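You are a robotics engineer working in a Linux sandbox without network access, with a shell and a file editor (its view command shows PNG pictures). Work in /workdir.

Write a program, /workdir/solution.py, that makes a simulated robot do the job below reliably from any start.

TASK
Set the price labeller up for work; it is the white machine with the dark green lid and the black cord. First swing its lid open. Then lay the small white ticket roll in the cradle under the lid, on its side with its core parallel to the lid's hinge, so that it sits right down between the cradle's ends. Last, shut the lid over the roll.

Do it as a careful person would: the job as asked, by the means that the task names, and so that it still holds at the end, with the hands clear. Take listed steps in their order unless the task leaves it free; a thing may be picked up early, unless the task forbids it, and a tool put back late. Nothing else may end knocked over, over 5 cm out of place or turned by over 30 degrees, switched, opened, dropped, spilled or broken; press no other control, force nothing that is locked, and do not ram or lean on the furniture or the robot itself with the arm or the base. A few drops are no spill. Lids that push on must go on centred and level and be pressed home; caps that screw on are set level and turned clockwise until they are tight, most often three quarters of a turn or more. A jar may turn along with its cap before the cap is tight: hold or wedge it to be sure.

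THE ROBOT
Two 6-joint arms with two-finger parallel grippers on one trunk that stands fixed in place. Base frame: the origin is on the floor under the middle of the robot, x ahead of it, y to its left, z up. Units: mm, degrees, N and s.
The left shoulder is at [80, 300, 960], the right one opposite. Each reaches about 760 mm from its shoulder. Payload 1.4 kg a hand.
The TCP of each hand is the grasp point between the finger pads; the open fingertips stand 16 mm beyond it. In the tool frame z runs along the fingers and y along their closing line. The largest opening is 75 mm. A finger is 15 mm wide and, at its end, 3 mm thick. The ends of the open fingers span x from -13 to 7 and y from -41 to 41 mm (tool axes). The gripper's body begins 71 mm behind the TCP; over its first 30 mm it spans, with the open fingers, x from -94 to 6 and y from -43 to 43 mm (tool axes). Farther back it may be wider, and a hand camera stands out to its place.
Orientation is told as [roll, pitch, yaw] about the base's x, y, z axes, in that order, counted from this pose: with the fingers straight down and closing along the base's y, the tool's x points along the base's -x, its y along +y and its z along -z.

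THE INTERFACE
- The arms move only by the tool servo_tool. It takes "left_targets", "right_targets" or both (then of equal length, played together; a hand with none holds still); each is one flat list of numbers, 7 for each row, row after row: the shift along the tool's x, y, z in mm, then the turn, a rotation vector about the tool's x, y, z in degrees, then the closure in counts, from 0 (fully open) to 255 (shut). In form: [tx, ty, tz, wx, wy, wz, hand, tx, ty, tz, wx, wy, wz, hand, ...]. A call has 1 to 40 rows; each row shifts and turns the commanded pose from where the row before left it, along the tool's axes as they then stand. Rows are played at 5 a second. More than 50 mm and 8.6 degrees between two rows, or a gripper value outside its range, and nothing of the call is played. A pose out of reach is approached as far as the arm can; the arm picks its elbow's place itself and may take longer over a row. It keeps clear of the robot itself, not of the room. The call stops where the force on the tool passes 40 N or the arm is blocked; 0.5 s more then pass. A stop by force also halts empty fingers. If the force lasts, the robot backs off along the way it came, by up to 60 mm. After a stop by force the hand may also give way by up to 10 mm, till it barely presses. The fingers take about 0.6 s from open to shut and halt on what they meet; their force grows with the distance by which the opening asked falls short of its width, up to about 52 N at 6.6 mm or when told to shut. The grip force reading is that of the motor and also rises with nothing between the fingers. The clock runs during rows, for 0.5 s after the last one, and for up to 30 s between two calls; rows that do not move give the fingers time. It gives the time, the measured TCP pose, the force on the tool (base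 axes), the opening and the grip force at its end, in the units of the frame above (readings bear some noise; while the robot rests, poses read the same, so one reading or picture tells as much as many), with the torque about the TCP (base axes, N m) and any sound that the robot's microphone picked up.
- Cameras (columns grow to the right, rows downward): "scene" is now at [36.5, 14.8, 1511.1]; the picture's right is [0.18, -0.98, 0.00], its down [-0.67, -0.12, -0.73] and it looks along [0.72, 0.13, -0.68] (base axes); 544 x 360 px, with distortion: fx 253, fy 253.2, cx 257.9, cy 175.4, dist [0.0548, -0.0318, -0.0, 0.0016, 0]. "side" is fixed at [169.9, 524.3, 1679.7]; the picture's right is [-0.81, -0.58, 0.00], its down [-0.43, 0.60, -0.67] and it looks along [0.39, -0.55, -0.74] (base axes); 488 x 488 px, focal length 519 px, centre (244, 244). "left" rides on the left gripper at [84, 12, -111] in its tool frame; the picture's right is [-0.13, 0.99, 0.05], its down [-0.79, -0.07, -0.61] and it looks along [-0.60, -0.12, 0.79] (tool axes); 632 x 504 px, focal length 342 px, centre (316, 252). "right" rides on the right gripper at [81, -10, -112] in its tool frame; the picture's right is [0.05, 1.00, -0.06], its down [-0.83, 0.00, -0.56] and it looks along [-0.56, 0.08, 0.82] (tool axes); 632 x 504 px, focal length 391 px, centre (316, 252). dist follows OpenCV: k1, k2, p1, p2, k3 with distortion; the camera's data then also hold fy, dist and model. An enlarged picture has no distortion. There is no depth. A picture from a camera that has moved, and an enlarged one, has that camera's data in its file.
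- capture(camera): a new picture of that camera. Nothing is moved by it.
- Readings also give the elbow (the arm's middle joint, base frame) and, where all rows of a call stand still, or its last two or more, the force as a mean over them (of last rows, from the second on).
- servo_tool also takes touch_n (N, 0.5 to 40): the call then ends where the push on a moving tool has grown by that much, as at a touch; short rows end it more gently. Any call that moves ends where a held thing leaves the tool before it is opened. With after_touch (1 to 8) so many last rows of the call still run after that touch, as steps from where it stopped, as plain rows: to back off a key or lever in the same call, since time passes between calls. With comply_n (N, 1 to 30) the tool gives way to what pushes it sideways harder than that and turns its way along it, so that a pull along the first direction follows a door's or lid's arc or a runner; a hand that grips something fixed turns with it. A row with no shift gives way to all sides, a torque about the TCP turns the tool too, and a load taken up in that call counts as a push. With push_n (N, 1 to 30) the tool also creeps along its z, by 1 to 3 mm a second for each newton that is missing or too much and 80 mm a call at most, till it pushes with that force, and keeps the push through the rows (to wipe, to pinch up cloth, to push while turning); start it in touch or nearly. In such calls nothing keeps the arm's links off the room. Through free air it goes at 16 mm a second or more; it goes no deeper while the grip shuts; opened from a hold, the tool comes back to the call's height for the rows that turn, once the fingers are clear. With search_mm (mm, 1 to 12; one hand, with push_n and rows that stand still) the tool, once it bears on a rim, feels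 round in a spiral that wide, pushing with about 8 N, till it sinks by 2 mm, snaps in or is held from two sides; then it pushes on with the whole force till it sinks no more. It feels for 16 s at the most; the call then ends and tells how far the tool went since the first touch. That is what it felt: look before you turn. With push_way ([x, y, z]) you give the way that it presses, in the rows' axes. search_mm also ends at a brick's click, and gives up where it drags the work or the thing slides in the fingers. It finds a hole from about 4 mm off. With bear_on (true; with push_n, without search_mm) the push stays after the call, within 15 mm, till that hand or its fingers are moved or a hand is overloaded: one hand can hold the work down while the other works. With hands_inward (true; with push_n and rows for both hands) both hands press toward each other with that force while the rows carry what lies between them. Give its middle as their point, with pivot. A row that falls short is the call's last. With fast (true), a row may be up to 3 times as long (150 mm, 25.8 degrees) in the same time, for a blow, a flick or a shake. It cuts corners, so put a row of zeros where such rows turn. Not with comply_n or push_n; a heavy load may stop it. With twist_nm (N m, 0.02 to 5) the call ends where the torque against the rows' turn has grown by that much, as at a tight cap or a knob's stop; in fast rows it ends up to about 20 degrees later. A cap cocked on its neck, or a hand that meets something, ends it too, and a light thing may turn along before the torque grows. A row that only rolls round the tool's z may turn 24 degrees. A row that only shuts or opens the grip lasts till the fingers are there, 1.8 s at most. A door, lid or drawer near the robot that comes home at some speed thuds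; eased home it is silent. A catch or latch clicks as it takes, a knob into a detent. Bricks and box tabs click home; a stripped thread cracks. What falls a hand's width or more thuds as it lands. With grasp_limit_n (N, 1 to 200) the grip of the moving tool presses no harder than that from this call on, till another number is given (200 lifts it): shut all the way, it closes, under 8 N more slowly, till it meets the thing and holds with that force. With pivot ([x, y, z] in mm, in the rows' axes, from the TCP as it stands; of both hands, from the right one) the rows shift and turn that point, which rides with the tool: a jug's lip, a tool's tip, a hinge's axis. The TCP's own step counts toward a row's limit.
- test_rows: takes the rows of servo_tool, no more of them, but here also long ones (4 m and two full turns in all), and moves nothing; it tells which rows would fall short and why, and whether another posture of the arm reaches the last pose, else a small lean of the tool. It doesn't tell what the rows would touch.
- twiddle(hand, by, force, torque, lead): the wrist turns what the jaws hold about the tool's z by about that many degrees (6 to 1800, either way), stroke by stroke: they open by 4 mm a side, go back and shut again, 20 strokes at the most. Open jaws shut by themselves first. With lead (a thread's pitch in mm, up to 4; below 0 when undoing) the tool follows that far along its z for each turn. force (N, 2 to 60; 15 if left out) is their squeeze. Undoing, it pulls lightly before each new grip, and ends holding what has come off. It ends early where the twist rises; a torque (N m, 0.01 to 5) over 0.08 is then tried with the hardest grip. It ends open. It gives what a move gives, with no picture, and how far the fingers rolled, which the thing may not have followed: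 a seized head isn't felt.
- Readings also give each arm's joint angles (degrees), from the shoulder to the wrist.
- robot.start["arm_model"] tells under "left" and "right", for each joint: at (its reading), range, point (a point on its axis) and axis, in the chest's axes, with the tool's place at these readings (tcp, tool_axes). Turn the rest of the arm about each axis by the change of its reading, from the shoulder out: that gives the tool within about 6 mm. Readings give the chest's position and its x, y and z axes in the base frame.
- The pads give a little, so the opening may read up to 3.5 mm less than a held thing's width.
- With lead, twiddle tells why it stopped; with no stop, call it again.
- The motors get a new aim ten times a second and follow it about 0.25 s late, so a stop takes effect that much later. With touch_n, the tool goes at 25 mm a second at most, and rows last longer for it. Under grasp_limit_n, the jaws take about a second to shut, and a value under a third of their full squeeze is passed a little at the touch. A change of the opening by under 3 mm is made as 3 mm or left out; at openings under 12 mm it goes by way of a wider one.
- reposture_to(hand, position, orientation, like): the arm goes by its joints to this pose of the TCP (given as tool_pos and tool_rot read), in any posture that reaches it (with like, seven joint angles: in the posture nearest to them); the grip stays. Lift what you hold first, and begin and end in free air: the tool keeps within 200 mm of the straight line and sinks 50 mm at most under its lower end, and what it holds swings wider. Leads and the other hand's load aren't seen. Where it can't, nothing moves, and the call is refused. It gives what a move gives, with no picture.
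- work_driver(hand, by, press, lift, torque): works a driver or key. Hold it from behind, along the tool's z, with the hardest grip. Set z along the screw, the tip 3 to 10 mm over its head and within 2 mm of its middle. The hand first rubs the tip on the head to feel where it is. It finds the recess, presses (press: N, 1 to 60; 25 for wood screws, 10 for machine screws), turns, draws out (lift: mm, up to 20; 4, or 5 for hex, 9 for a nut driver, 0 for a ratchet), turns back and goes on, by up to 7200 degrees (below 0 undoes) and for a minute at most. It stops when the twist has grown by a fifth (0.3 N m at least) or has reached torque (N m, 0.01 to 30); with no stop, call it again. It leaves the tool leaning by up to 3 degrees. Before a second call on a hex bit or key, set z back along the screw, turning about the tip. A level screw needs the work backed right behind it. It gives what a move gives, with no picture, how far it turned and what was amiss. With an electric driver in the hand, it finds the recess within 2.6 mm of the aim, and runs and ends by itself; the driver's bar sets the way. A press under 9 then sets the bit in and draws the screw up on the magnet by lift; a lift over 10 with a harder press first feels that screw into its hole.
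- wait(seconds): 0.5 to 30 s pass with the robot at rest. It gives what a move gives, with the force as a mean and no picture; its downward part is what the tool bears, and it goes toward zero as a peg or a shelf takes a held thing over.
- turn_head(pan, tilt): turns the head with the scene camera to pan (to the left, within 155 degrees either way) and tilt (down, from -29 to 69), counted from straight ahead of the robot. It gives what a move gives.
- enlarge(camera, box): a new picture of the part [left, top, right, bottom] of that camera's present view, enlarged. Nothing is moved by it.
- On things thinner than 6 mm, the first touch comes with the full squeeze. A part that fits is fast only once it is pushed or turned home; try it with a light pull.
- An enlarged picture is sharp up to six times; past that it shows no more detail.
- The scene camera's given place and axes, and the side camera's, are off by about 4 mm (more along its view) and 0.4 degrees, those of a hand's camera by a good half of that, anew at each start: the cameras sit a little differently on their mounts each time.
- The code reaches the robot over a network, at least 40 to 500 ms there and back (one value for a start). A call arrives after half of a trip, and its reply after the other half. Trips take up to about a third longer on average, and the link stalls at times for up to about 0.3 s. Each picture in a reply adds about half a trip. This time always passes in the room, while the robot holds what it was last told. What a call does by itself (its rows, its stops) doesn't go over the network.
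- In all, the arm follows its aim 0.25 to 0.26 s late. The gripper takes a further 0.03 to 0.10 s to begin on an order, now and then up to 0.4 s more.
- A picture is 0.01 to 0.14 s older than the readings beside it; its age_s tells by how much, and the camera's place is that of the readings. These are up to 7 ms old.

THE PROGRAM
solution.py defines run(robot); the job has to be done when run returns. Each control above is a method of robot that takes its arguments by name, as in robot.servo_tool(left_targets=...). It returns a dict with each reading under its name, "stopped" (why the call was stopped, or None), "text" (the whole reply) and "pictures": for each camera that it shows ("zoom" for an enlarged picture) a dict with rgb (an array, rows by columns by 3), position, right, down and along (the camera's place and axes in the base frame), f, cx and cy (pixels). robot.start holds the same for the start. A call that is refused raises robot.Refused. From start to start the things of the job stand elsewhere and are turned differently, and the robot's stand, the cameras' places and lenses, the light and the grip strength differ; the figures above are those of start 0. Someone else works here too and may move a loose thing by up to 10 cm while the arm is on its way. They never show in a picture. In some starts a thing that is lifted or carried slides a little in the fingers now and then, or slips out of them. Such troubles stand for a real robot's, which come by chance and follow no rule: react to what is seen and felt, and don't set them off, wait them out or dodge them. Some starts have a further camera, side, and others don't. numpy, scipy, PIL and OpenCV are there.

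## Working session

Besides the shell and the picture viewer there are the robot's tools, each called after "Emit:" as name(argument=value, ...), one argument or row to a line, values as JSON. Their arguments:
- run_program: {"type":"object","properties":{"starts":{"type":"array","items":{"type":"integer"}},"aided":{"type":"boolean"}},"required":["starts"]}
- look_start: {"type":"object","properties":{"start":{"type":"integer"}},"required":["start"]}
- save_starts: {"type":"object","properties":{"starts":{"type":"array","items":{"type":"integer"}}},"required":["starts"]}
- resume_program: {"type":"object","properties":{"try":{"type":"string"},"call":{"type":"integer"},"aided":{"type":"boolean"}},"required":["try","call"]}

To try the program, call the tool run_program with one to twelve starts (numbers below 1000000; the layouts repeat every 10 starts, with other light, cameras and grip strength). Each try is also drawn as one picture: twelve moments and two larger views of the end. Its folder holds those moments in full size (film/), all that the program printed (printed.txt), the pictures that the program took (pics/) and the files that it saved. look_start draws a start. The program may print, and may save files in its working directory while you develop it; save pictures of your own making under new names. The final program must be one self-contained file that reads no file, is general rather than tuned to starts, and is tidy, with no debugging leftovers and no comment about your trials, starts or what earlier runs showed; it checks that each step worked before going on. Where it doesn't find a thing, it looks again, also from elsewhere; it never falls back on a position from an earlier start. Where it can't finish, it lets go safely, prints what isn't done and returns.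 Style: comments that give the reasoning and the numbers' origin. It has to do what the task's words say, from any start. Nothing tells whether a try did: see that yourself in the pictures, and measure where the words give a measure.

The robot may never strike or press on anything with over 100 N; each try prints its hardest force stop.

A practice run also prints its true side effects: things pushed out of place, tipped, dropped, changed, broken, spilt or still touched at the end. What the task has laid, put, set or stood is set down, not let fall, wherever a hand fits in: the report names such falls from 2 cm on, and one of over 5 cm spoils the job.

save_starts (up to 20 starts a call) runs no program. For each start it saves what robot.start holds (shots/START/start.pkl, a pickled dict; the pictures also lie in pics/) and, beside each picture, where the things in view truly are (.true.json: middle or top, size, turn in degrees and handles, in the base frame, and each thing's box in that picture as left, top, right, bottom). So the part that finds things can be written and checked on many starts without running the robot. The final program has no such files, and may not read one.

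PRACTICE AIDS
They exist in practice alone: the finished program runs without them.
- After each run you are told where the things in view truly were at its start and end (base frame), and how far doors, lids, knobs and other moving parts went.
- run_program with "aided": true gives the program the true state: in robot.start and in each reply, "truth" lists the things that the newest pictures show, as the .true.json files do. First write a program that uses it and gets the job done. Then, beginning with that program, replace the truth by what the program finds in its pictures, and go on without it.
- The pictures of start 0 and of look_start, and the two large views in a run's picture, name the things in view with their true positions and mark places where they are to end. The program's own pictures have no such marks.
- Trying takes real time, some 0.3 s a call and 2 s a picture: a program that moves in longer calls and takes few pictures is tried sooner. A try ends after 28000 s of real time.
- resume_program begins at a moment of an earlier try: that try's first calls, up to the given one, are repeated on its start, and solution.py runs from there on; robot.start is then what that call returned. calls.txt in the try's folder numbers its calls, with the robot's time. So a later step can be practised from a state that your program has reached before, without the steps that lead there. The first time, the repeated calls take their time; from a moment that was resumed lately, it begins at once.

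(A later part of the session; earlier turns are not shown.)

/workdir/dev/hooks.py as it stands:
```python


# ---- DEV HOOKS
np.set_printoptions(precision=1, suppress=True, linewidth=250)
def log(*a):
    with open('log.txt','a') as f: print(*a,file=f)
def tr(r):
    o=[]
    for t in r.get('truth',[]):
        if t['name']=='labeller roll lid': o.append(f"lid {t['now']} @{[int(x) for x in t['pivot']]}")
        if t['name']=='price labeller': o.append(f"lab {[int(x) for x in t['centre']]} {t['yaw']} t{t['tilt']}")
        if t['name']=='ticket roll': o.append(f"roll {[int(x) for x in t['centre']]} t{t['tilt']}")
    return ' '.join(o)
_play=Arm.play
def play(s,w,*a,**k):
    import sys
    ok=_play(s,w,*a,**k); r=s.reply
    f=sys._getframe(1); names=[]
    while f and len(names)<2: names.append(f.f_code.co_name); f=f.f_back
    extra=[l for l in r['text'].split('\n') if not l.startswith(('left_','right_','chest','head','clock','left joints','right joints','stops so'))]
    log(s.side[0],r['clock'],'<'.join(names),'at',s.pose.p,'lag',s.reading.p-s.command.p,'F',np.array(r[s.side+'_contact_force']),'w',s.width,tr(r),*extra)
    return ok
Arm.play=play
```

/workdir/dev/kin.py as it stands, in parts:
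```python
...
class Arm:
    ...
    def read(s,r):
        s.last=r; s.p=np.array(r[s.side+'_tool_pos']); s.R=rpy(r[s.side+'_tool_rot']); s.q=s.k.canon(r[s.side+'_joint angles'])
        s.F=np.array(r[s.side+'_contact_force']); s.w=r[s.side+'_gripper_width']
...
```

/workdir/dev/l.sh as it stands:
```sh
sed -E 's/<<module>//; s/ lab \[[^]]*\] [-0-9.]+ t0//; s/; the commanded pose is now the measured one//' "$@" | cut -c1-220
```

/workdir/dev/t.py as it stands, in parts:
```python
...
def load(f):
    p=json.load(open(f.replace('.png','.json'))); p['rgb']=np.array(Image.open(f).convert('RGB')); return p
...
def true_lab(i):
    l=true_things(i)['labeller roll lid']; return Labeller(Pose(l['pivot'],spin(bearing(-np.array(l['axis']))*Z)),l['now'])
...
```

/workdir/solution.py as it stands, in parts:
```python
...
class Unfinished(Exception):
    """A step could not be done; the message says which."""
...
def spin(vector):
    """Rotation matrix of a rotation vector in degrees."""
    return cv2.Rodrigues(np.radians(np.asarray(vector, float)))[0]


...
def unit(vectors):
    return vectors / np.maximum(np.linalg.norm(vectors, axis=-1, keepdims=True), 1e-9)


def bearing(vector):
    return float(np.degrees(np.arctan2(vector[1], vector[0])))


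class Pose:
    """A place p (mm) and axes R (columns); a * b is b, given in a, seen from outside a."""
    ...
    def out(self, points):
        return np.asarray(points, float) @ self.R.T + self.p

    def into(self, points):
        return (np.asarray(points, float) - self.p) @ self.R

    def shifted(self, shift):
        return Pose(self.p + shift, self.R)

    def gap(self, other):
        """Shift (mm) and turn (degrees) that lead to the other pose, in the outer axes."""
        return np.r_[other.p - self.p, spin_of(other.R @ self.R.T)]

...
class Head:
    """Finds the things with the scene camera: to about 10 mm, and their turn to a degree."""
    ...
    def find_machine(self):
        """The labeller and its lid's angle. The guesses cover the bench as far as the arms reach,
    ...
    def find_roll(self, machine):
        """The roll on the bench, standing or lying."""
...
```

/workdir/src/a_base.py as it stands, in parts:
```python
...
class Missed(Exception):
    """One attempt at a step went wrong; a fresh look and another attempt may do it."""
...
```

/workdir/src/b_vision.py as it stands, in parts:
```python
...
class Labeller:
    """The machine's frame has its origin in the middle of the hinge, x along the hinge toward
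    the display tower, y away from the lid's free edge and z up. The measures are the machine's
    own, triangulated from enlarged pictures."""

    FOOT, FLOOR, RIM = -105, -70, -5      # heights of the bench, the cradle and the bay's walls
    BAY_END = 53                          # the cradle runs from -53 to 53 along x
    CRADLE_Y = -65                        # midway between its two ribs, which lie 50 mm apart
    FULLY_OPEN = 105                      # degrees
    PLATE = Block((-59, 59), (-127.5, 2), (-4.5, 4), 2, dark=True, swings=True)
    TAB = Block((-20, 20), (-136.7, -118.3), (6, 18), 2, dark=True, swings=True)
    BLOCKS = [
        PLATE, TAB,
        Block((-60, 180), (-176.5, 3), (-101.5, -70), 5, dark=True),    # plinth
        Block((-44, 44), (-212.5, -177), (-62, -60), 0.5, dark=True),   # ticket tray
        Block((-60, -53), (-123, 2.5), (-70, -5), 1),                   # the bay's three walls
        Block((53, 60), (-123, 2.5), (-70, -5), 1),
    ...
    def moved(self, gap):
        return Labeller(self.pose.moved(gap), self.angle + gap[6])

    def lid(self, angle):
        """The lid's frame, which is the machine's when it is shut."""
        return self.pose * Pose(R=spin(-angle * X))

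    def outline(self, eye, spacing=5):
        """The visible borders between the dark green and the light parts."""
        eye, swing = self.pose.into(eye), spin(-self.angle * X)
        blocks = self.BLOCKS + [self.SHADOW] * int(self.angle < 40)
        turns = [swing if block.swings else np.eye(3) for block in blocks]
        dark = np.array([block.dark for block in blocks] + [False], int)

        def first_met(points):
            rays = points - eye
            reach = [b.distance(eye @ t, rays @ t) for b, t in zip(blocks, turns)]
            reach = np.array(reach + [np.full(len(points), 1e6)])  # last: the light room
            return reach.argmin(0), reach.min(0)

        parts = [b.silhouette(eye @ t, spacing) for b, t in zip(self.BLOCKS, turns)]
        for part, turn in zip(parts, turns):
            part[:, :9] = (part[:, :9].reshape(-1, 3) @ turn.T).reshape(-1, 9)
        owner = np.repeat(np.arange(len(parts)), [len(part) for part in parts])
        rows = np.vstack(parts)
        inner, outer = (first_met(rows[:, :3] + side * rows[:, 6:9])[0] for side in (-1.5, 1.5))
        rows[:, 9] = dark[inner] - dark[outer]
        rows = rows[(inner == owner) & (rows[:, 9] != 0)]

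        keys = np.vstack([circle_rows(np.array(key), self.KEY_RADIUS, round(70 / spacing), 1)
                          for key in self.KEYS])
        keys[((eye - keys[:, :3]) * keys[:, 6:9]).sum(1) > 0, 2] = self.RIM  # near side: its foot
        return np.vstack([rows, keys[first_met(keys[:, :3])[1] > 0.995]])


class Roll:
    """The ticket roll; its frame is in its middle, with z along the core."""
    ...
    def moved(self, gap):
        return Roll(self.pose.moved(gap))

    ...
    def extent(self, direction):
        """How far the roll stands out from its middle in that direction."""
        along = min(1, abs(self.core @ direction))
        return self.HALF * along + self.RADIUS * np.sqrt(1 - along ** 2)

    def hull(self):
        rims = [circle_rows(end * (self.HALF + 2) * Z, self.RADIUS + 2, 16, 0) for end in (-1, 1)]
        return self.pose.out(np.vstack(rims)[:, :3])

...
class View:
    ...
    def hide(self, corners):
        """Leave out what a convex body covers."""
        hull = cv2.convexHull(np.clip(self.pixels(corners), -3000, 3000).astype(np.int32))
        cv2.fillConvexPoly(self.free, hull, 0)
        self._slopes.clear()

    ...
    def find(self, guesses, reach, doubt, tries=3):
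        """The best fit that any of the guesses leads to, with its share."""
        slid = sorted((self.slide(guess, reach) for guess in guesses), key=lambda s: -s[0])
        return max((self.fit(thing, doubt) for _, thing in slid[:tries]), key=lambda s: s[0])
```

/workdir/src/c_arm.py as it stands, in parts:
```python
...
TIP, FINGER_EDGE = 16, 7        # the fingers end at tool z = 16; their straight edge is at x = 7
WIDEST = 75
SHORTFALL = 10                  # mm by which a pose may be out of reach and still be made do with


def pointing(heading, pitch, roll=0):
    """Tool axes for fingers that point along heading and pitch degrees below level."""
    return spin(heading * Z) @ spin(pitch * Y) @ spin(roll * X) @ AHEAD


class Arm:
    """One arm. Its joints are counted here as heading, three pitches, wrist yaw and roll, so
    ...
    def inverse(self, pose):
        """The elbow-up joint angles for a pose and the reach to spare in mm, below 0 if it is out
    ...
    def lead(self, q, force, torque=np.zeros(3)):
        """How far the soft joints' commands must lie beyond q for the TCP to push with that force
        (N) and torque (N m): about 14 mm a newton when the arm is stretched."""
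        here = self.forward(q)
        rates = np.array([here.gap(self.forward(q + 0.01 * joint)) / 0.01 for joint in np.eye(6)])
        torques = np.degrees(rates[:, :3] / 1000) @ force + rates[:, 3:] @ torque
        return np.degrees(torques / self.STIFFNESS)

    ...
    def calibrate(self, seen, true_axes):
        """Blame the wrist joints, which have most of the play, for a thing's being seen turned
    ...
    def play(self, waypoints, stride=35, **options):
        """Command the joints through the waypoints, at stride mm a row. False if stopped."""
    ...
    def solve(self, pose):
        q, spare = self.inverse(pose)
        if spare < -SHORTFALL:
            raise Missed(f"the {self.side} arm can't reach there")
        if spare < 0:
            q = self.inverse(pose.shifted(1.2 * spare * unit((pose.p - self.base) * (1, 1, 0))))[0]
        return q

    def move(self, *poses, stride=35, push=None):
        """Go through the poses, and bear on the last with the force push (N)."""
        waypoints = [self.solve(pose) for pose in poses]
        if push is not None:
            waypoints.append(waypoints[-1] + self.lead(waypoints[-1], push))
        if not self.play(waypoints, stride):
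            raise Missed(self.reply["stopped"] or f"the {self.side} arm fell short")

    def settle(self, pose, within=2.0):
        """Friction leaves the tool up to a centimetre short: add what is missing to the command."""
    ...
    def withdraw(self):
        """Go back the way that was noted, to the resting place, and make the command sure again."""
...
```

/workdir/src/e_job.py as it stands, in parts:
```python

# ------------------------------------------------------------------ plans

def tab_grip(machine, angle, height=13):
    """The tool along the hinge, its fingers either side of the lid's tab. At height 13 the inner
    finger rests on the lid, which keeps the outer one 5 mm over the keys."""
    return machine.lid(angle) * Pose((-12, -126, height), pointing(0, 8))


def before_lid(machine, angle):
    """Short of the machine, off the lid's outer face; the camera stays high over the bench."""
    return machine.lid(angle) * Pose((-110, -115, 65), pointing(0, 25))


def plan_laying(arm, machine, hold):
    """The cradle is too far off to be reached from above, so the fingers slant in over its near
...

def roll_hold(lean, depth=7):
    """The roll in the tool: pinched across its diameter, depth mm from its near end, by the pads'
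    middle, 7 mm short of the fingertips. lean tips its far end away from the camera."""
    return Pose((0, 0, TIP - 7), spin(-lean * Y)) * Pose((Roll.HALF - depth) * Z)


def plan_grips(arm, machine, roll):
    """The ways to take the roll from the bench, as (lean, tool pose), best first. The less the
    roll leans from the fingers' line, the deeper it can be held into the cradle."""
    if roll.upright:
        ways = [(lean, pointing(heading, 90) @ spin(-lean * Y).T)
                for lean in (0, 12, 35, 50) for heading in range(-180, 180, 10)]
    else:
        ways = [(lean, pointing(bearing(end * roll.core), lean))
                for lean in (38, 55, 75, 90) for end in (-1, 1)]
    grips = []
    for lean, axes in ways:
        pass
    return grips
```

```bash
cd /workdir && python3 - <<'E'
s=open('src/e_job.py').read()
a=s.index('def roll_hold')
s=s[:a]+'''def plan_grips(arm, machine, roll):
    """The ways to take the roll from the bench, one for each lean of the roll from the fingers'
    line, as (what it would have to sink in the cradle, tool pose), best first. The pads' middles
    pinch it across its diameter; near its end, if that lets the other end dip into the cradle."""
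    if roll.upright:
        leans, ways = (0, 10, -35, -50), [pointing(heading, 90) for heading in range(0, 360, 10)]
    else:
        leans, ways = (38, 60, 85), [pointing(bearing(end * roll.core), 0) for end in (-1, 1)]
    grips = []
    for lean in leans:
        depth = 8 if abs(lean) < 20 else 18
        hold = Pose((0, 0, TIP - 7), spin(-lean * Y)) * Pose((Roll.HALF - depth) * Z)
        fit = []
        for tool in (Pose(roll.pose.p, way) * hold.inverse() for way in ways):
            spare = arm.spare(tool, tool.shifted(HOVER * Z))
            if spare > 3 and not machine.crowds(tool.out(HAND_CORNERS)):
                fit.append((min(spare, 25) - 0.1 * np.abs(arm.solve(tool)[4:]).sum(), tool))
        if fit:
            grips.append((plan_laying(arm, machine, hold)[0], max(fit, key=lambda f: f[0])[1]))
    return sorted(grips, key=lambda grip: grip[0])


def drawn_nearer(machine, distance):
    """Where a pull on the tray, toward the robot and a little to the left, leaves the machine. It
    acts 140 mm beside the middle of the feet, which stand 150 mm from it: 0.35 degrees a mm."""
    middle = Pose((60, -87, 0))
    slide = Pose(distance * np.array([-0.92, 0.38, 0]), spin(-0.35 * distance * Z))
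    return Labeller(machine.pose * middle * slide * middle.inverse(), machine.angle)


# ------------------------------------------------------------------ the job

class Job:
    """The left hand works, as the hinge is on its side; the right one only helps it to reach."""

    def __init__(self, robot):
        self.head, self.arm, self.helper = Head(robot), Arm(robot, "left"), Arm(robot, "right")
        self.machine = None

    def repeat(self, attempt, done, complaint, tries=4):
        """Make attempts, each followed by a clear look at the machine, until it is done."""
        for _ in range(tries):
            if done():
                return
            try:
                attempt()
            except Missed as reason:
                print(f"Looking again: {reason}.")
            self.let_go()
            self.machine = self.head.find_machine()
        if not done():
            raise Unfinished(complaint)

    def let_go(self):
        for arm in (self.arm, self.helper):
            if arm.way_out:
                if arm.opening == 0:
                    arm.play([arm.angles])  # take the strain off first, or the hand would spring
                    arm.grip(min(WIDEST, arm.width + 26))
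                arm.withdraw()

    def sight_machine(self, arm, view):
        """The machine in this arm's own reckoning, which is up to 20 mm off the head's."""
        guesses = [self.machine.moved(np.r_[0, 0, 0, tilt, 0, 0, 0]) for tilt in (-4, 0, 4)]
        share, seen = view.find(guesses, 35, (30, 30, 30, 5, 5, 5, 3))
        log('sight',round(share,2),self.machine.pose.gap(seen.pose),round(seen.angle,1))
        if share < 0.4 or np.linalg.norm(self.machine.pose.gap(seen.pose)[3:]) > 10:
            raise Missed("the hand's camera doesn't show the machine where it was")
        seen = Labeller(arm.calibrate(seen.pose, self.machine.pose.R), self.machine.angle)
        log('   ->',seen.pose.p,arm.error[3:])
        return seen

    # ---- reach

    def within_reach(self, machine):
        hold = Pose((0, 0, TIP - 7 + Roll.HALF - 8))
        return self.arm.spare(tab_grip(machine, 0)) > -2 \\
            and plan_laying(self.arm, machine, hold)[0] < 19

    def draw_nearer(self):
        arm = self.helper
        distance = next((d + 8 for d in range(0, 32, 2)
                         if self.within_reach(drawn_nearer(self.machine, d))), 40)
        pinch = Pose((-34, -198, -61), pointing(20, 15, 90))
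        back = pinch.shifted((-90, -30, 50))
        arm.opening = 40
        arm.way_out = [self.machine.pose * back]
        arm.move(self.machine.pose * back)
        machine = self.sight_machine(arm, arm.view())
        before = machine.pose * pinch * Pose(-45 * Z)
        arm.way_out.insert(0, before)
        arm.move(before)
        arm.settle(before, 5)
        arm.move(machine.pose * pinch, stride=15)
        arm.grip(0, limit=20)
        log('draw',distance)
        end = drawn_nearer(machine, distance).pose
        arm.way_out = [end * pinch * Pose(-45 * Z), end * back]
        pull = machine.pose.R @ (-10, 4, 0)
        ends = [arm.angles, arm.solve(end * pinch)]
        arm.play([q + arm.lead(q, pull) for q in ends], stride=10)

    # ---- the lid

    def open_lid(self):
        arm, angle = self.arm, self.machine.angle
        arm.opening = 46  # 14 mm to spare on each side of the tab
        arm.way_out = [before_lid(self.machine, angle)]
        arm.move(self.machine.pose * OVERLOOK)
        machine = self.sight_machine(arm, arm.view())
        if angle > 25:
            arm.move(before_lid(machine, angle))
        arm.way_out.insert(0, tab_grip(machine, angle, 50))
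        arm.move(arm.way_out[0])
        arm.move(tab_grip(machine, angle), stride=15, push=-2 * machine.lid(angle).R[:, 2])
        arm.grip(0)
        if not 13 < arm.width < 25:
            raise Missed("the fingers didn't find the lid's tab")
        if angle < 6:
            self.spring_catch(machine)
            angle = 10
        arm.way_out = [before_lid(machine, 0).shifted(60 * Z)]
        arc = np.linspace(angle, Labeller.FULLY_OPEN + 2, 10)
        arm.move(*(tab_grip(machine, a) for a in arc), stride=20)
        arm.way_out = [tab_grip(machine, arc[-1], 45), before_lid(machine, arc[-1])]

    def spring_catch(self, machine):
        """Tug at the tab, harder each time, until it stays up. A plain lift of 15 N would tip the
        machine, so the wrist adds what twist the grip bears, and the pull leans over the feet."""
        arm = self.arm
        q, height = arm.angles, arm.pose.p[2]
        way, twist = machine.pose.R @ (-0.15, -0.15, 1), machine.pose.R @ (-0.7, 0, 0)
        for force in (8, 11, 13, 15, 17, 20, 23):
            log('tug',force)
            arm.play([q + arm.lead(q, force * way, twist), q + arm.lead(q, 3 * way, twist)], 30)
            if arm.width < 10:
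                raise Missed("the tab slipped from the fingers")
            if arm.pose.p[2] > height + 11:  # the arm itself gives by 1 mm a newton
                return
        raise Missed("the lid's catch doesn't give")

    def shut_lid(self):
        """Push the lid over with the fingers' edge, beside the tab and well clear of the keys."""
        arm, angle = self.arm, self.machine.angle
        arm.opening = 10
        arm.way_out = [before_lid(self.machine, angle)]
        arm.move(self.machine.pose * OVERLOOK)
        machine = self.sight_machine(arm, arm.view())
        depth = np.clip(arm.spare(tab_grip(machine, 0)) - 35, -55, -35)

        def on_lid(angle, height=12):
            return machine.lid(angle) * Pose((depth, -107, height), pointing(0, 10))

        arm.move(before_lid(machine, angle), on_lid(angle, 45))
        arm.move(*(on_lid(a) for a in np.linspace(angle, 0, 10)), stride=15, push=-4 * Z)
        arm.way_out = [on_lid(0, 60), before_lid(machine, 0)]
        q = arm.solve(on_lid(0))
        for force in (18, 23, 28):
            log('press',force)
            ran = arm.play([q + arm.lead(q, -f * Z) for f in (force, 4)], stride=45)
            if "click" in arm.reply["text"] or not ran:
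                break

    # ---- the roll

    def sight_roll(self, roll):
        """The roll on the bench in the arm's own reckoning."""
        arm = self.arm
        doubt = (15, 15, 15, 4, 4, 8, 1)
        share, seen = arm.view().find([roll], 35, doubt)
        log('sight roll',round(share,2),roll.pose.gap(seen.pose))
        if share < 0.55:
            raise Missed("the roll is no longer where it was")
        core = np.sign(seen.core[2]) * Z if roll.upright else unit(seen.core * (1, 1, 0))
        right = spin(np.degrees(np.cross(seen.core, core)))
        roll = Roll(arm.calibrate(seen.pose, right @ seen.pose.R))
        log('   ->',roll.pose.p,arm.error[3:])
        return roll

    def sight_hold(self, hold):
        """How the roll sits in the fingers now, and the picture with the roll left out."""
        arm = self.arm
        if arm.width < 40:
            raise Missed("the roll slipped from the fingers")
        view = arm.view()
        guesses = [Roll(arm.pose * Pose(shift * Z) * hold * Pose(R=spin(lean * Y)))
                   for shift in (0, 8) for lean in (0, -10, 10, -20, 20)]
        share, seen = view.find(guesses, 15, (8, 8, 8, 6, 6, 6, 1))
        log('hold',round(share,2),hold.gap(arm.pose.inverse() * seen.pose),arm.pose.into(seen.pose.p))
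        if share > 0.5:
            hold = arm.pose.inverse() * seen.pose
        view.hide(Roll(arm.pose * hold).hull())
        return hold, view

    def take_roll(self, roll, grip):
        """Pinch the roll and lift it; gives its pose in the tool."""
        arm, planned = self.arm, roll
        arm.opening = WIDEST
        arm.way_out = [grip.shifted(HOVER * Z)]
        arm.move(grip.shifted(HOVER * Z))
        for height in (28, 0):
            roll = self.sight_roll(roll)
            turn = 0 if roll.upright else bearing(roll.core) - bearing(planned.core)
            aim = Pose(roll.pose.p + height * Z, spin(turn * Z)) * grip.shifted(-planned.pose.p)
            arm.move(aim, stride=15)
            arm.settle(aim)
        arm.way_out = [aim.shifted(HOVER * Z)]
        arm.grip(0)
        if abs(arm.width - 2 * Roll.RADIUS) > 7:
            raise Missed("the fingers didn't close on the roll")
        hold = arm.pose.inverse() * roll.pose
        arm.move(aim.shifted(30 * Z), stride=15)
        return hold

    def set_down(self, hold, tool):
        """Stand the held roll on the bench under that tool pose."""
        arm = self.arm
        roll = Roll(tool * hold)
        tool = tool.shifted((self.bench + roll.extent(Z) - roll.pose.p[2]) * Z)
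        arm.way_out = [tool.shifted(HOVER * Z)]
        arm.move(tool.shifted(30 * Z), stride=20)
        arm.move(tool.shifted(-5 * Z), stride=8, push=-2 * Z)
        arm.grip(WIDEST)

    def load_roll(self):
        arm = self.arm
        roll = self.head.find_roll(self.machine)
        grips = plan_grips(arm, self.machine, roll)
        log('roll',roll.pose.p,roll.core,[(round(g[0]),arm.solve(g[1])) for g in grips])
        if not grips:
            raise Unfinished("the roll is out of reach")
        sink, grip = grips[0]
        hold = self.take_roll(roll, grip)
        self.bench = (arm.way_out[0] * hold).p[2] - HOVER - Roll.HALF
        handy = arm.base + (390, -70, 0)
        if sink > 19 and np.linalg.norm((roll.pose.p - handy)[:2]) > 40:
            turn = spin((bearing(handy - arm.base) - bearing(grip.p - arm.base)) * Z)
            self.set_down(hold, Pose(handy, turn @ grip.R))
        else:
            self.lay_roll(hold)

    def lay_roll(self, hold):
        arm = self.arm
        arm.way_out = [self.machine.pose * OVERLOOK]
        arm.move(self.machine.pose * OVERLOOK.shifted((-30, 0, 0)), stride=25)
        hold, view = self.sight_hold(hold)
        machine = self.sight_machine(arm, view)
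        sink, last = plan_laying(arm, machine, hold)
        log('plan',sink,last.p,last.R[:,2],(last*hold).p)
        if sink > 45:
            raise Missed("the roll can't be held low enough into the cradle")

        def over(x, z):
            """The roll's middle there, the fingers as near their last slant as the arm reaches."""
            for ease in range(0, 30, 2):
                tool = spin(-ease * Y) @ last.R
                pose = machine.pose * Pose((x, Labeller.CRADLE_Y, z) - tool @ hold.p, tool)
                if arm.spare(pose) > 3:
                    break
            return pose

        x = min(0, (last * hold).p[0])
        arm.move(over(-70, 55), over(x, 50), stride=20)
        arm.way_out[:0] = [over(x, 0), over(x, 50)]
        self.sight_hold(hold)
        arm.move(over(x, 0), machine.pose * last, stride=8, push=-1.5 * Z)
        log('at',machine.pose.into(arm.pose.p))
        arm.view()
        arm.grip(arm.width + 11)
        arm.view()
        self.loaded = True

    def do(self):
        for arm in (self.arm, self.helper):
            arm.withdraw()
        self.machine = self.head.find_machine()
        if not self.within_reach(self.machine):
            self.draw_nearer(); self.let_go(); self.machine = self.head.find_machine()
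        self.repeat(self.open_lid, lambda: self.machine.angle > 97, "the lid isn't open")
        self.loaded = False
        self.repeat(self.load_roll, lambda: self.loaded, "the roll isn't in the cradle", 8)
        self.repeat(self.shut_lid, lambda: self.machine.angle < 1.8, "the lid isn't shut")


def run(robot):
    job = Job(robot)
    try:
        job.do()
    except Unfinished as reason:
        job.let_go()
        print(f"Not done: {reason}.")
'''
s=s.replace('''# ------------------------------------------------------------------ plans
''','''# ------------------------------------------------------------------ plans

OVERLOOK = Pose((-120, -90, 75), pointing(0, 33))  # from here the hand's camera sees the machine
HOVER = 55                                          # and from this far over a grip, the roll

''')
open('src/e_job.py','w').write(s)
s=open('src/c_arm.py').read()
s=s.replace('''WIDEST = 75
''','''WIDEST = 75
HAND_CORNERS = [(x, side * y, z) for side in (-1, 1) for x, y, z in (
    (7, 41, 16), (7, 66, -71), (-94, 66, -71), (111, 25, -125))]  # fingers, body and camera
''')
open('src/c_arm.py','w').write(s)
s=open('src/b_vision.py').read()
s=s.replace('''    def outline(self, eye, spacing=5):
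        """The visible borders''','''    def crowds(self, points):
        """Whether any point is within 10 mm of the box round the machine and its open lid."""
        local = self.pose.into(points)
        return ((local > (-70, -223, -200)) & (local < (190, 60, 145))).all(-1).any()

    def outline(self, eye, spacing=5):
        """The visible borders''')
open('src/b_vision.py','w').write(s)
E
cat > dev/b.sh <<'E'
cd /workdir; cat src/*.py dev/hooks.py > solution.py; python3 -m py_compile solution.py
E
cat >> dev/hooks.py <<'E'
_fm=Head.find_machine
def fm(s):
    m=_fm(s); log('HEAD machine',m.pose.p,round(bearing(m.pose.R[:,0]),1),round(m.angle,1)); return m
Head.find_machine=fm
_print=print
def print(*a,**k):
    _print(*a,**k)
    if 'file' not in k: log('PRINT',*a)
E
sh dev/b.sh
```

```text
(no output)
```

Emit:
run_program(
  starts=[28,9],
  aided=true,
)

```text
start 28: the program crashed; ended at 42 s after 22 calls; force stops 0; side effects: none; picture: runs/013_start28/film.png
truly, at the start (base frame, mm): labeller roll lid middle [764.0, 235.0, 960.0], turned to -0.0 degrees (shut 0.0, open 105.0); ticket roll middle [486.0, 123.0, 883.0], turned 112.0 degrees; right bench drawer middle [467.0, 253.0, 735.0], slid to 0.0 (shut 0.0, open 330.0); print key middle [741.0, 147.0, 956.0], slid to -0.0 (shut 0.0, open 2.0); delivery note middle [650.0, -4.0, 854.0], turned -86.0 degrees; clear key middle [796.0, 151.0, 956.0], slid to -0.0 (shut 0.0, open 2.0)
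truly, at the end (base frame, mm): labeller roll lid middle [755.0, 318.0, 1024.0], turned to 105.0 degrees (shut 0.0, open 105.0); ticket roll middle [486.0, 123.0, 883.0], turned 112.0 degrees; right bench drawer middle [467.0, 253.0, 735.0], slid to 0.0 (shut 0.0, open 330.0); delivery note middle [650.0, -4.0, 854.0], turned -86.0 degrees; print key middle [741.0, 143.0, 956.0], slid to -0.0 (shut 0.0, open 2.0)
truly, parts that move: labeller roll lid turns from 0 (shut) to 105 (open) degrees: -0 at the start, -0 to 105 on the way, 105 at the end; right bench drawer slides from 0 (shut) to 330 (open) mm: 0 at the start, 0 to 0 on the way, 0 at the end; print key slides from 0 (shut) to 2 (open) mm: -0 at the start, -0 to -0 on the way, -0 at the end; clear key slides from 0 (shut) to 2 (open) mm: -0 at the start, -0 to -0 on the way, -0 at the end; surface spray trigger turns from 0 (shut) to 20 (open) degrees: -0 at the start, -0 to -0 on the way, -0 at the end
Traceback (most recent call last):
  File "solution.py", line 981, in run
    job.do()
    ~~~~~~^^
  File "solution.py", line 974, in do
    self.repeat(self.load_roll, lambda: self.loaded, "the roll isn't in the cradle", 8)
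    ~~~~~~~~~~~^^^^^^^^^^^^^^^^^^^^^^^^^^^^^^^^^^^^^^^^^^^^^^^^^^^^^^^^^^^^^^^^^^^^^^^^
  File "solution.py", line 739, in repeat
    attempt()
    ~~~~~~~^^
  File "solution.py", line 922, in load_roll
    log('roll',roll.pose.p,roll.core,[(round(g[0]),arm.solve(g[1])) for g in grips])
                                       ~~~~~^^^^^^
OverflowError: cannot convert float infinity to integer

start 9: the program ran to its end; ended at 111 s after 63 calls; force stops 0; side effects: none; picture: runs/013_start9/film.png
truly, at the start (base frame, mm): labeller roll lid middle [773.0, 14.0, 967.0], turned to -0.0 degrees (shut 0.0, open 105.0); ticket roll middle [487.0, 0.0, 890.0], turned 66.0 degrees; delivery note middle [616.0, -200.0, 862.0], turned -97.0 degrees; right bench drawer middle [484.0, 87.0, 742.0], slid to 0.0 (shut 0.0, open 330.0); ink pad middle [779.0, -255.0, 870.0], turned -95.0 degrees; print key middle [734.0, -69.0, 963.0], slid to -0.0 (shut 0.0, open 2.0)
truly, at the end (base frame, mm): labeller roll lid middle [759.0, 48.0, 975.0], turned to 6.3 degrees (shut 0.0, open 105.0); ticket roll middle [487.0, 0.0, 890.0], turned 66.0 degrees; delivery note middle [616.0, -200.0, 862.0], turned -97.0 degrees; ink pad middle [779.0, -255.0, 870.0], turned -95.0 degrees; print key middle [699.0, -22.0, 963.0], slid to -0.0 (shut 0.0, open 2.0); clear key middle [750.0, -42.0, 963.0], slid to -0.0 (shut 0.0, open 2.0)
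truly, parts that move: labeller roll lid turns from 0 (shut) to 105 (open) degrees: -0 at the start, -0 to 8.5 on the way, 6.3 at the end; right bench drawer slides from 0 (shut) to 330 (open) mm: 0 at the start, 0 to 0 on the way, 0 at the end; print key slides from 0 (shut) to 2 (open) mm: -0 at the start, -0 to -0 on the way, -0 at the end; clear key slides from 0 (shut) to 2 (open) mm: -0 at the start, -0 to -0 on the way, -0 at the end; surface spray trigger turns from 0 (shut) to 20 (open) degrees: -0 at the start, -0 to -0 on the way, -0 at the end
Looking again: the left arm can't reach there.
Looking again: the left arm can't reach there.
Looking again: the left arm can't reach there.
Looking again: the left arm can't reach there.
Not done: the lid isn't open.
```

```bash
cd /workdir && sh dev/l.sh runs/013_start28/log.txt
```

```text
l 2.4 withdraw<do at [ 430.1  418.5 1047.5] lag [-0.1 -0.8 -2.1] F [ 2.2  0.  -0.3] w 75.0 lid -0.0 @[759, 303, 959] roll [486, 123, 883] t0
r 4.6 withdraw<do at [ 430.8 -301.  1048. ] lag [ 0.3 -1.2 -1.4] F [3.5 0.  2.5] w 75.0 lid -0.0 @[759, 303, 959] roll [486, 123, 883] t0
HEAD machine [747.  309.9 958.1] 4.6 -0.2
l 8.8 move<open_lid at [ 629.1  212.3 1033. ] lag [-5.2  1.7 -0.3] F [-10.5   3.5  -3.1] w 46.0 lid -0.0 @[759, 303, 959] roll [486, 123, 883] t0
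sight 0.76 [17.4 -8.5 12.2  2.  -1.9 -1.9] -0.3
   -> [753.  302.8 956.5] [ 2.2  0.2 -3.1]
l 10.7 move<open_lid at [ 749.2  179.2 1008.1] lag [-2.   3.6  2.6] F [-5.8  2.5  2. ] w 46.0 lid -0.0 @[759, 303, 959] roll [486, 123, 883] t0
l 12.2 move<open_lid at [750.5 178.1 969.2] lag [ 4.2  0.6 26.8] F [ 2.4 -0.6  4. ] w 46.0 lid -0.0 @[759, 303, 959] roll [486, 123, 883] t0
l 13.4 grip<open_lid at [750.3 174.8 969.5] lag [ 4.1 -3.1 27.6] F [ 4.9 -1.8  2. ] w 18.8 lid 0.0 @[759, 303, 959] roll [486, 123, 883] t0
tug 8
l 15.6 spring_catch<open_lid at [750.5 171.3 973.8] lag [ -5.3   7.5 -44.8] F [ 5.1 -1.4 -4.8] w 18.6 lid 0.1 @[759, 303, 959] roll [486, 123, 883] t0
tug 11
l 17.8 spring_catch<open_lid at [750.6 171.2 973. ] lag [ -5.5   7.4 -45.4] F [ 5.1 -1.4 -2.7] w 18.6 lid 0.1 @[759, 303, 959] roll [486, 123, 883] t0
tug 13
l 20.4 spring_catch<open_lid at [750.6 171.4 973.1] lag [ -5.5   7.1 -45.6] F [-6.5  2.1 -4.5] w 18.6 lid 0.1 @[759, 302, 959] roll [486, 123, 883] t0
tug 15
l 23.4 spring_catch<open_lid at [750.9 172.4 973.1] lag [ -5.3   8.9 -45.7] F [ 3.8 -2.7 -1. ] w 18.6 lid 0.1 @[759, 303, 959] roll [486, 123, 883] t0
tug 17
l 26.8 spring_catch<open_lid at [752.3 170.3 992.1] lag [ -4.2   6.4 -26.6] F [-17.4   3.2  -2.9] w 18.8 lid 8.3 @[756, 297, 961] roll [486, 123, 883] t0 lab [827, 198, 963] 6.0 t1
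l 31.4 move<open_lid at [ 736.6  345.7 1076.6] lag [-0.8 -5.4  4.4] F [-4.9 -1.4  0.7] w 18.6 lid 105.0 @[757, 299, 959] roll [486, 123, 883] t0
l 32.2 let_go<repeat at [ 736.4  344.1 1077.7] lag [-0.3 -1.4  1.4] F [-3.5 -0.4  0. ] w 18.6 lid 105.0 @[757, 299, 959] roll [486, 123, 883] t0
l 33.2 grip<let_go at [ 736.4  344.1 1077.7] lag [-0.3 -1.3  1.3] F [-2.6 -0.5 -0.5] w 44.5 lid 105.0 @[757, 299, 959] roll [486, 123, 883] t0
l 38.8 withdraw<let_go at [ 431.7  420.9 1045.9] lag [ 1.4  1.  -3.8] F [-3.5 -1.8 -4. ] w 44.5 lid 105.0 @[757, 299, 959] roll [486, 123, 883] t0
HEAD machine [746.4 306.8 956.8] 5.4 106.0
```

```bash
cd /workdir && sh dev/l.sh runs/013_start9/log.txt | sed 's/roll \[.*\] t0//' | head -n 30; python3 - <<'E'
exec(open('/workdir/dev/t.py').read())
class Rb: pass
r=Rb(); r.start=pickle.load(open(f'shots/9/start.pkl','rb')); L=Arm(r,'left')
for i in (9,5,2,6):
  for d in (0,20,40):
    m=drawn_nearer(true_lab(i),d); print(i,d,m.pose.p,[round(L.spare(tab_grip(m,a))) for a in (0,20,40,60,80,95,107)],L.inverse(tab_grip(m,107))[0],L.inverse(before_lid(m,107)), round(plan_laying(L,m,Pose((0,0,29.5)))[0],1))
E
```

```text
l 2.4 withdraw<do at [ 431.1  419.5 1047.8] lag [ 0.5 -0.3 -1.7] F [ 1.2 -0.9  0.4] w 75.0 lid -0.0 @[781, 81, 966] 
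r 4.6 withdraw<do at [ 431.2 -299.  1047.8] lag [ 0.9  1.1 -1.7] F [ 3.9 -0.2  2.5] w 75.0 lid -0.0 @[781, 81, 966] 
HEAD machine [777.4  74.  965.9] -6.6 -0.1
r 9.6 move<draw_nearer at [ 630.3 -141.4  961.5] lag [ 1.6 -3.   6.2] F [ 1.2 -0.6  2.7] w 40.0 lid -0.0 @[781, 81, 966] 
sight 0.59 [-1.3 13.1  5.5 -0.3  0.1  1.6] 0.0
   -> [784.7  79.  973.7] [-0.2 -1.5  0.6]
r 10.9 move<draw_nearer at [ 685.  -128.3  927.8] lag [-1.2 -4.4  3.7] F [-9.6 -2.6  1.4] w 40.0 lid -0.0 @[781, 81, 966] 
r 11.7 move<settle at [ 685.8 -123.2  925.2] lag [-1.2 -4.   4.3] F [-5.8 -0.6  2.8] w 40.0 lid -0.0 @[781, 81, 966] 
r 13.1 move<draw_nearer at [ 727.6 -116.7  918.8] lag [-1.2 -2.5  6. ] F [-9.6 -2.   2.7] w 40.0 lid -0.0 @[781, 81, 966] 
r 15.3 grip<draw_nearer at [ 725.8 -115.8  909.2] lag [-2.7 -2.7 -2.8] F [-4.2 -1.4  1.2] w 12.4 lid -0.0 @[781, 81, 966] 
draw 38
r 18.9 draw_nearer<do at [669.8 -43.9 909.9] lag [ 27.5 -33.   19. ] F [12.9 -1.  -0.5] w 10.1 lid -0.0 @[789, 115, 966] 
r 20.1 let_go<do at [671.6 -47.  910.4] lag [ 1.3 -3.4  0.1] F [-1.7 -1.8  2. ] w 9.7 lid -0.0 @[789, 115, 966] 
r 21.1 grip<let_go at [669.3 -47.7 902.7] lag [-0.6 -4.3 -6.9] F [-0.2 -0.7 -0.5] w 35.6 lid -0.0 @[789, 115, 966] 
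r 25.6 withdraw<let_go at [ 429.3 -297.1 1046. ] lag [-1.3  2.4 -4. ] F [-3.2  1.2 -3.3] w 35.6 lid -0.0 @[789, 115, 966] 
HEAD machine [785.9 108.4 965.7] -24.0 -0.2
l 30.8 move<open_lid at [ 636.7   76.9 1045.4] lag [-3.   2.3  4.5] F [-7.8  2.4 -1.7] w 46.0 lid -0.0 @[789, 115, 966] 
sight 0.82 [  7.3   6.8 -20.2  -0.5   3.   -1.3] 0.5
   -> [806.5 122.9 962.2] [-2.6  2.   0.6]
l 32.6 move<open_lid at [ 745.7   18.2 1017.7] lag [1.  5.5 6.1] F [ 5.7 -2.   0.7] w 46.0 lid -0.0 @[789, 115, 966] 
l 34.2 move<open_lid at [746.6  13.6 977.8] lag [ 7.9 -0.9 32.1] F [ 8.  -3.   3.3] w 46.0 lid -0.0 @[789, 115, 966] 
l 35.2 grip<open_lid at [745.8  11.8 977.8] lag [ 7.3 -2.7 31.9] F [ 4.5 -2.7  1.7] w 18.6 lid -0.0 @[789, 115, 966] 
tug 8
l 37.6 spring_catch<open_lid at [745.3   9.9 981.5] lag [ -1.6   8.6 -39.9] F [-0.2  0.2 -3.2] w 18.6 lid 0.1 @[789, 115, 966] 
tug 11
l 40.3 spring_catch<open_lid at [746.5  12.1 980.3] lag [ -0.7   9.7 -40.6] F [-0.7  0.2 -0.6] w 18.6 lid 0.0 @[789, 115, 966] 
tug 13
l 43.3 spring_catch<open_lid at [745.2  10.5 981.9] lag [ -1.9   8.6 -39.6] F [ 3.9 -1.5 -4.9] w 18.4 lid 0.1 @[789, 115, 966] 
tug 15
l 46.7 spring_catch<open_lid at [747.6   8.4 997.8] lag [  0.8   7.  -22.9] F [-6.6  3.  -1.3] w 18.6 lid 6.1 @[789, 113, 970]  lab [803, -8, 972] -23.0 t1
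9 0 [781.  81. 966.] [-26, -21, -12, -1, 12, 21, 28] [  -8.7   59.6   51.9  -23.8   -5.9 -107.1] (array([   1.1,   47. ,   86.8,  -52.1,  -31.8, -109.9]), np.float64(32.354890439865585)) 30.9
9 20 [775.4  96.  966. ] [7, 6, 7, 10, 14, 18, 20] [  -5.3   62.4   46.4  -21.2  -16.3 -107.5] (array([   5.3,   52.6,   76.4,  -48.8,  -42.9, -112.1]), np.float64(23.493793053929267)) 22.2
9 40 [770.4 109.6 966. ] [36, 29, 22, 16, 12, 9, 8] [  -2.3   68.4   34.7  -15.8  -26.2 -108. ] (array([   8.6,   60.7,   61.4,  -44. ,  -52.9, -115. ]), np.float64(12.091957327856107)) 15.5
5 0 [765. 108. 968.] [-30, -20, -5, 14, 35, 51, 45] [  -9.2   49.4   70.5  -32.2    3.8 -106.7] (array([  -0.1,   37.5,  103.5,  -58.6,  -21.5, -108.3]), np.float64(38.82166979220648)) 30.0
5 20 [757.1 122.  968. ] [7, 12, 20, 31, 44, 53, 43] [  -5.5   49.8   69.6  -31.8   -6.9 -107.1] (array([   5.1,   41. ,   97.4,  -56.9,  -33.6, -110.2]), np.float64(31.096479892523007)) 18.3
5 40 [750.  134.6 968. ] [40, 39, 40, 42, 46, 50, 42] [  -2.1   51.8   66.1  -30.3  -17.2 -107.6] (array([   9.3,   46.1,   88.4,  -54.5,  -44.6, -112.5]), np.float64(21.856426727509472)) 10.7
2 0 [758.  87. 972.] [-24, -16, -2, 16, 35, 49, 45] [ -10.3   49.5   69.3  -31.1    1.5 -106.8] (array([  -0.9,   37.8,  101.8,  -57.4,  -24.1, -108.7]), np.float64(37.283201099874134)) 28.3
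2 20 [750.9 101.4 972. ] [12, 15, 22, 31, 42, 50, 43] [  -6.6   50.3   67.8  -30.5   -9.2 -107.2] (array([   4.1,   41.8,   94.9,  -55.5,  -36. , -110.7]), np.float64(29.28564137240727)) 17.8
2 40 [744.6 114.4 972. ] [44, 42, 40, 41, 43, 45, 41] [  -3.3   52.6   63.5  -28.6  -19.5 -107.7] (array([   8.1,   47.4,   85.1,  -52.9,  -46.8, -113.1]), np.float64(19.546478858896194)) 10.5
6 0 [771. 220. 956.] [1, 9, 21, 36, 53, 64, 44] [   1.3   48.2   75.5  -36.    -2.  -106.9] (array([  11.5,   39.2,  103.9,  -61.2,  -28.3, -109.3]), np.float64(34.644316094164594)) 19.1
6 20 [762.  233.3 956. ] [36, 39, 43, 50, 58, 63, 43] [   5.    49.5   73.1  -35.   -12.7 -107.4] (array([  16.3,   43.6,   96.1,  -59.1,  -40.1, -111.5]), np.float64(25.996209757979614)) 10.5
6 40 [753.9 245.3 956. ] [67, 64, 60, 58, 57, 57, 41] [   8.3   52.1   68.3  -32.9  -23.  -107.8] (array([  20.1,   49.5,   85.5,  -56.3,  -50.6, -114.2]), np.float64(15.11426474409933)) 10.5
```

```bash
cd /workdir && python3 - <<'E'
s=open('src/e_job.py').read()
a=s.index('def drawn_nearer'); b=s.index('# ------------------------------------------------------------------ the job')
s=s[:a]+'''def drawn_nearer(machine, distance):
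    """Where a pull on the tray leaves the machine. It acts 111 mm beside the middle of the feet,
    which stand 150 mm from that middle, so the machine turns by 111 / 150^2 radians a mm."""
    middle = Pose(Labeller.MIDDLE)
    slide = Pose(-distance * X, spin(-np.degrees(distance * 111 / 150 ** 2) * Z))
    return Labeller(machine.pose * middle * slide * middle.inverse(), machine.angle)


'''+s[b:]
a=s.index('    def within_reach'); b=s.index('    # ---- the lid')
s=s[:a]+'''    def shortfall(self):
        """By how much the machine has to come nearer for the left hand to work at it."""
        arm = self.arm
        arm.way_out = [self.machine.pose * OVERLOOK]
        arm.move(self.machine.pose * OVERLOOK)
        seen = self.sight_machine(arm, arm.view())
        for distance in range(0, 40, 2):
            machine = drawn_nearer(seen, distance)
            if arm.spare(tab_grip(machine, 0)) > -4 \\
                    and plan_laying(arm, machine, roll_hold(0))[0] < 18:
                break
        return distance

    def bring_within_reach(self):
        """The machine stands loose; it may be drawn nearer, but stays within 40 mm of its place."""
        first = self.machine.pose.out(Labeller.MIDDLE)
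        for _ in range(3):
            try:
                wanted = self.shortfall()
                allowed = 38 - np.linalg.norm((self.machine.pose.out(Labeller.MIDDLE) - first)[:2])
                log('wanted',wanted,'allowed',allowed)
                if wanted == 0 or allowed < 10:
                    return
                self.arm.withdraw()
                self.pull_tray(min(wanted + 8, allowed))
            except Missed as reason:
                print(f"Looking again: {reason}.")
            self.let_go()
            self.machine = self.head.find_machine()

    def pull_tray(self, distance):
        # The fingers' straight edge is toward the machine; 15 degrees keep the wrist off the bench.
        arm, pinch = max(((arm, Pose((-34, -198, -61), pointing(heading, 15, 90)))
                          for arm, heading in ((self.helper, 20), (self.arm, 0))),
                         key=lambda way: way[0].spare(self.machine.pose * way[1]))
        before, back = pinch * Pose(-45 * Z), (pinch * Pose(-95 * Z)).shifted(30 * Z)
        arm.opening = 40
        arm.way_out = [self.machine.pose * back.shifted(70 * Z)]
        arm.move(arm.way_out[0], self.machine.pose * back)
        machine = self.sight_machine(arm, arm.view())
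        arm.way_out.insert(0, machine.pose * before)
        arm.move(machine.pose * before)
        arm.settle(machine.pose * before, 5)
        arm.move(machine.pose * pinch, stride=15)
        arm.grip(0, limit=20)  # a harder grip at this slant would lever the machine up
        if not 1.5 < arm.width < 20:
            raise Missed("the fingers didn't find the ticket tray")
        end = drawn_nearer(machine, distance).pose
        arm.way_out = [end * before, end * back.shifted(70 * Z)]
        arm.move((end * pinch).shifted(arm.pose.p - (machine.pose * pinch).p), stride=8,
                 push=-5 * end.R[:, 0])

'''+s[b:]
s=s.replace('''def plan_grips(arm''','''def roll_hold(lean):
    """The roll's pose in the tool, its far end leaning away from the hand's camera. The pads'
    middles pinch it across its diameter: near its end, where that lets it dip into the cradle."""
    depth = 8 if abs(lean) < 20 else 18
    return Pose((0, 0, TIP - 7), spin(-lean * Y)) * Pose((Roll.HALF - depth) * Z)


def plan_grips(arm''')
s=s.replace(''' best first. The pads' middles
    pinch it across its diameter; near its end, if that lets the other end dip into the cradle."""''',''' best first."""''')
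s=s.replace('''        depth = 8 if abs(lean) < 20 else 18
        hold = Pose((0, 0, TIP - 7), spin(-lean * Y)) * Pose((Roll.HALF - depth) * Z)
        fit = []
''','''        hold, fit = roll_hold(lean), []
''')
s=s.replace("(round(g[0]),","(round(g[0],1),")
open('src/e_job.py','w').write(s)
s=open('src/b_vision.py').read()
s=s.replace('''    FULLY_OPEN = 105 ''','''    MIDDLE = (60, -87, 0)                 # over the middle of the plinth
    FULLY_OPEN = 105 ''')
open('src/b_vision.py','w').write(s)
E
sh dev/b.sh
```

```text
(no output)
```

Emit:
run_program(
  starts=[28,9],
  aided=true,
)

```text
start 28: the program crashed; ended at 6 s after 4 calls; force stops 0; side effects: none; picture: runs/014_start28/film.png
truly, at the start (base frame, mm): labeller roll lid middle [764.0, 235.0, 960.0], turned to -0.0 degrees (shut 0.0, open 105.0); ticket roll middle [486.0, 123.0, 883.0], turned 112.0 degrees; right bench drawer middle [467.0, 253.0, 735.0], slid to 0.0 (shut 0.0, open 330.0); print key middle [741.0, 147.0, 956.0], slid to -0.0 (shut 0.0, open 2.0); delivery note middle [650.0, -4.0, 854.0], turned -86.0 degrees; clear key middle [796.0, 151.0, 956.0], slid to -0.0 (shut 0.0, open 2.0)
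truly, at the end (base frame, mm): labeller roll lid middle [764.0, 235.0, 960.0], turned to -0.0 degrees (shut 0.0, open 105.0); ticket roll middle [486.0, 123.0, 883.0], turned 112.0 degrees; right bench drawer middle [467.0, 253.0, 735.0], slid to 0.0 (shut 0.0, open 330.0); delivery note middle [650.0, -4.0, 854.0], turned -86.0 degrees; print key middle [741.0, 147.0, 956.0], slid to -0.0 (shut 0.0, open 2.0)
truly, parts that move: labeller roll lid turns from 0 (shut) to 105 (open) degrees: -0 at the start, -0 to -0 on the way, -0 at the end; right bench drawer slides from 0 (shut) to 330 (open) mm: 0 at the start, 0 to 0 on the way, 0 at the end; print key slides from 0 (shut) to 2 (open) mm: -0 at the start, -0 to -0 on the way, -0 at the end; clear key slides from 0 (shut) to 2 (open) mm: -0 at the start, -0 to -0 on the way, -0 at the end
Traceback (most recent call last):
  File "solution.py", line 1010, in run
    job.do()
    ~~~~~~^^
  File "solution.py", line 999, in do
    if not self.within_reach(self.machine):
           ^^^^^^^^^^^^^^^^^
AttributeError: 'Job' object has no attribute 'within_reach'

start 9: the program crashed; ended at 6 s after 4 calls; force stops 0; side effects: none; picture: runs/014_start9/film.png
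truly, at the start (base frame, mm): labeller roll lid middle [773.0, 14.0, 967.0], turned to -0.0 degrees (shut 0.0, open 105.0); ticket roll middle [487.0, 0.0, 890.0], turned 66.0 degrees; delivery note middle [616.0, -200.0, 862.0], turned -97.0 degrees; right bench drawer middle [484.0, 87.0, 742.0], slid to 0.0 (shut 0.0, open 330.0); ink pad middle [779.0, -255.0, 870.0], turned -95.0 degrees; print key middle [734.0, -69.0, 963.0], slid to -0.0 (shut 0.0, open 2.0)
truly, at the end (base frame, mm): labeller roll lid middle [773.0, 14.0, 967.0], turned to -0.0 degrees (shut 0.0, open 105.0); ticket roll middle [487.0, 0.0, 890.0], turned 66.0 degrees; delivery note middle [616.0, -200.0, 862.0], turned -97.0 degrees; ink pad middle [779.0, -255.0, 870.0], turned -95.0 degrees; print key middle [734.0, -69.0, 963.0], slid to -0.0 (shut 0.0, open 2.0); clear key middle [788.0, -75.0, 963.0], slid to -0.0 (shut 0.0, open 2.0)
truly, parts that move: labeller roll lid turns from 0 (shut) to 105 (open) degrees: -0 at the start, -0 to -0 on the way, -0 at the end; right bench drawer slides from 0 (shut) to 330 (open) mm: 0 at the start, 0 to 0 on the way, 0 at the end; print key slides from 0 (shut) to 2 (open) mm: -0 at the start, -0 to -0 on the way, -0 at the end; clear key slides from 0 (shut) to 2 (open) mm: -0 at the start, -0 to -0 on the way, -0 at the end
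Traceback (most recent call last):
  File "solution.py", line 1010, in run
    job.do()
    ~~~~~~^^
  File "solution.py", line 999, in do
    if not self.within_reach(self.machine):
           ^^^^^^^^^^^^^^^^^
AttributeError: 'Job' object has no attribute 'within_reach'
```

```bash
cd /workdir && sh dev/l.sh runs/014_start28/log.txt | sed -n '/^roll/,$p' | sed -E 's/ F \[[^]]*\]//; s/ @\[[^]]*\]//'
```

```text
(no output)
```

```bash
cd /workdir && python3 - <<'E'
s=open('src/e_job.py').read()
s=s.replace('''        if not self.within_reach(self.machine):
            self.draw_nearer(); self.let_go(); self.machine = self.head.find_machine()
''','''        self.bring_within_reach()
''')
open('src/e_job.py','w').write(s)
E
sh dev/b.sh
```

```text
(no output)
```

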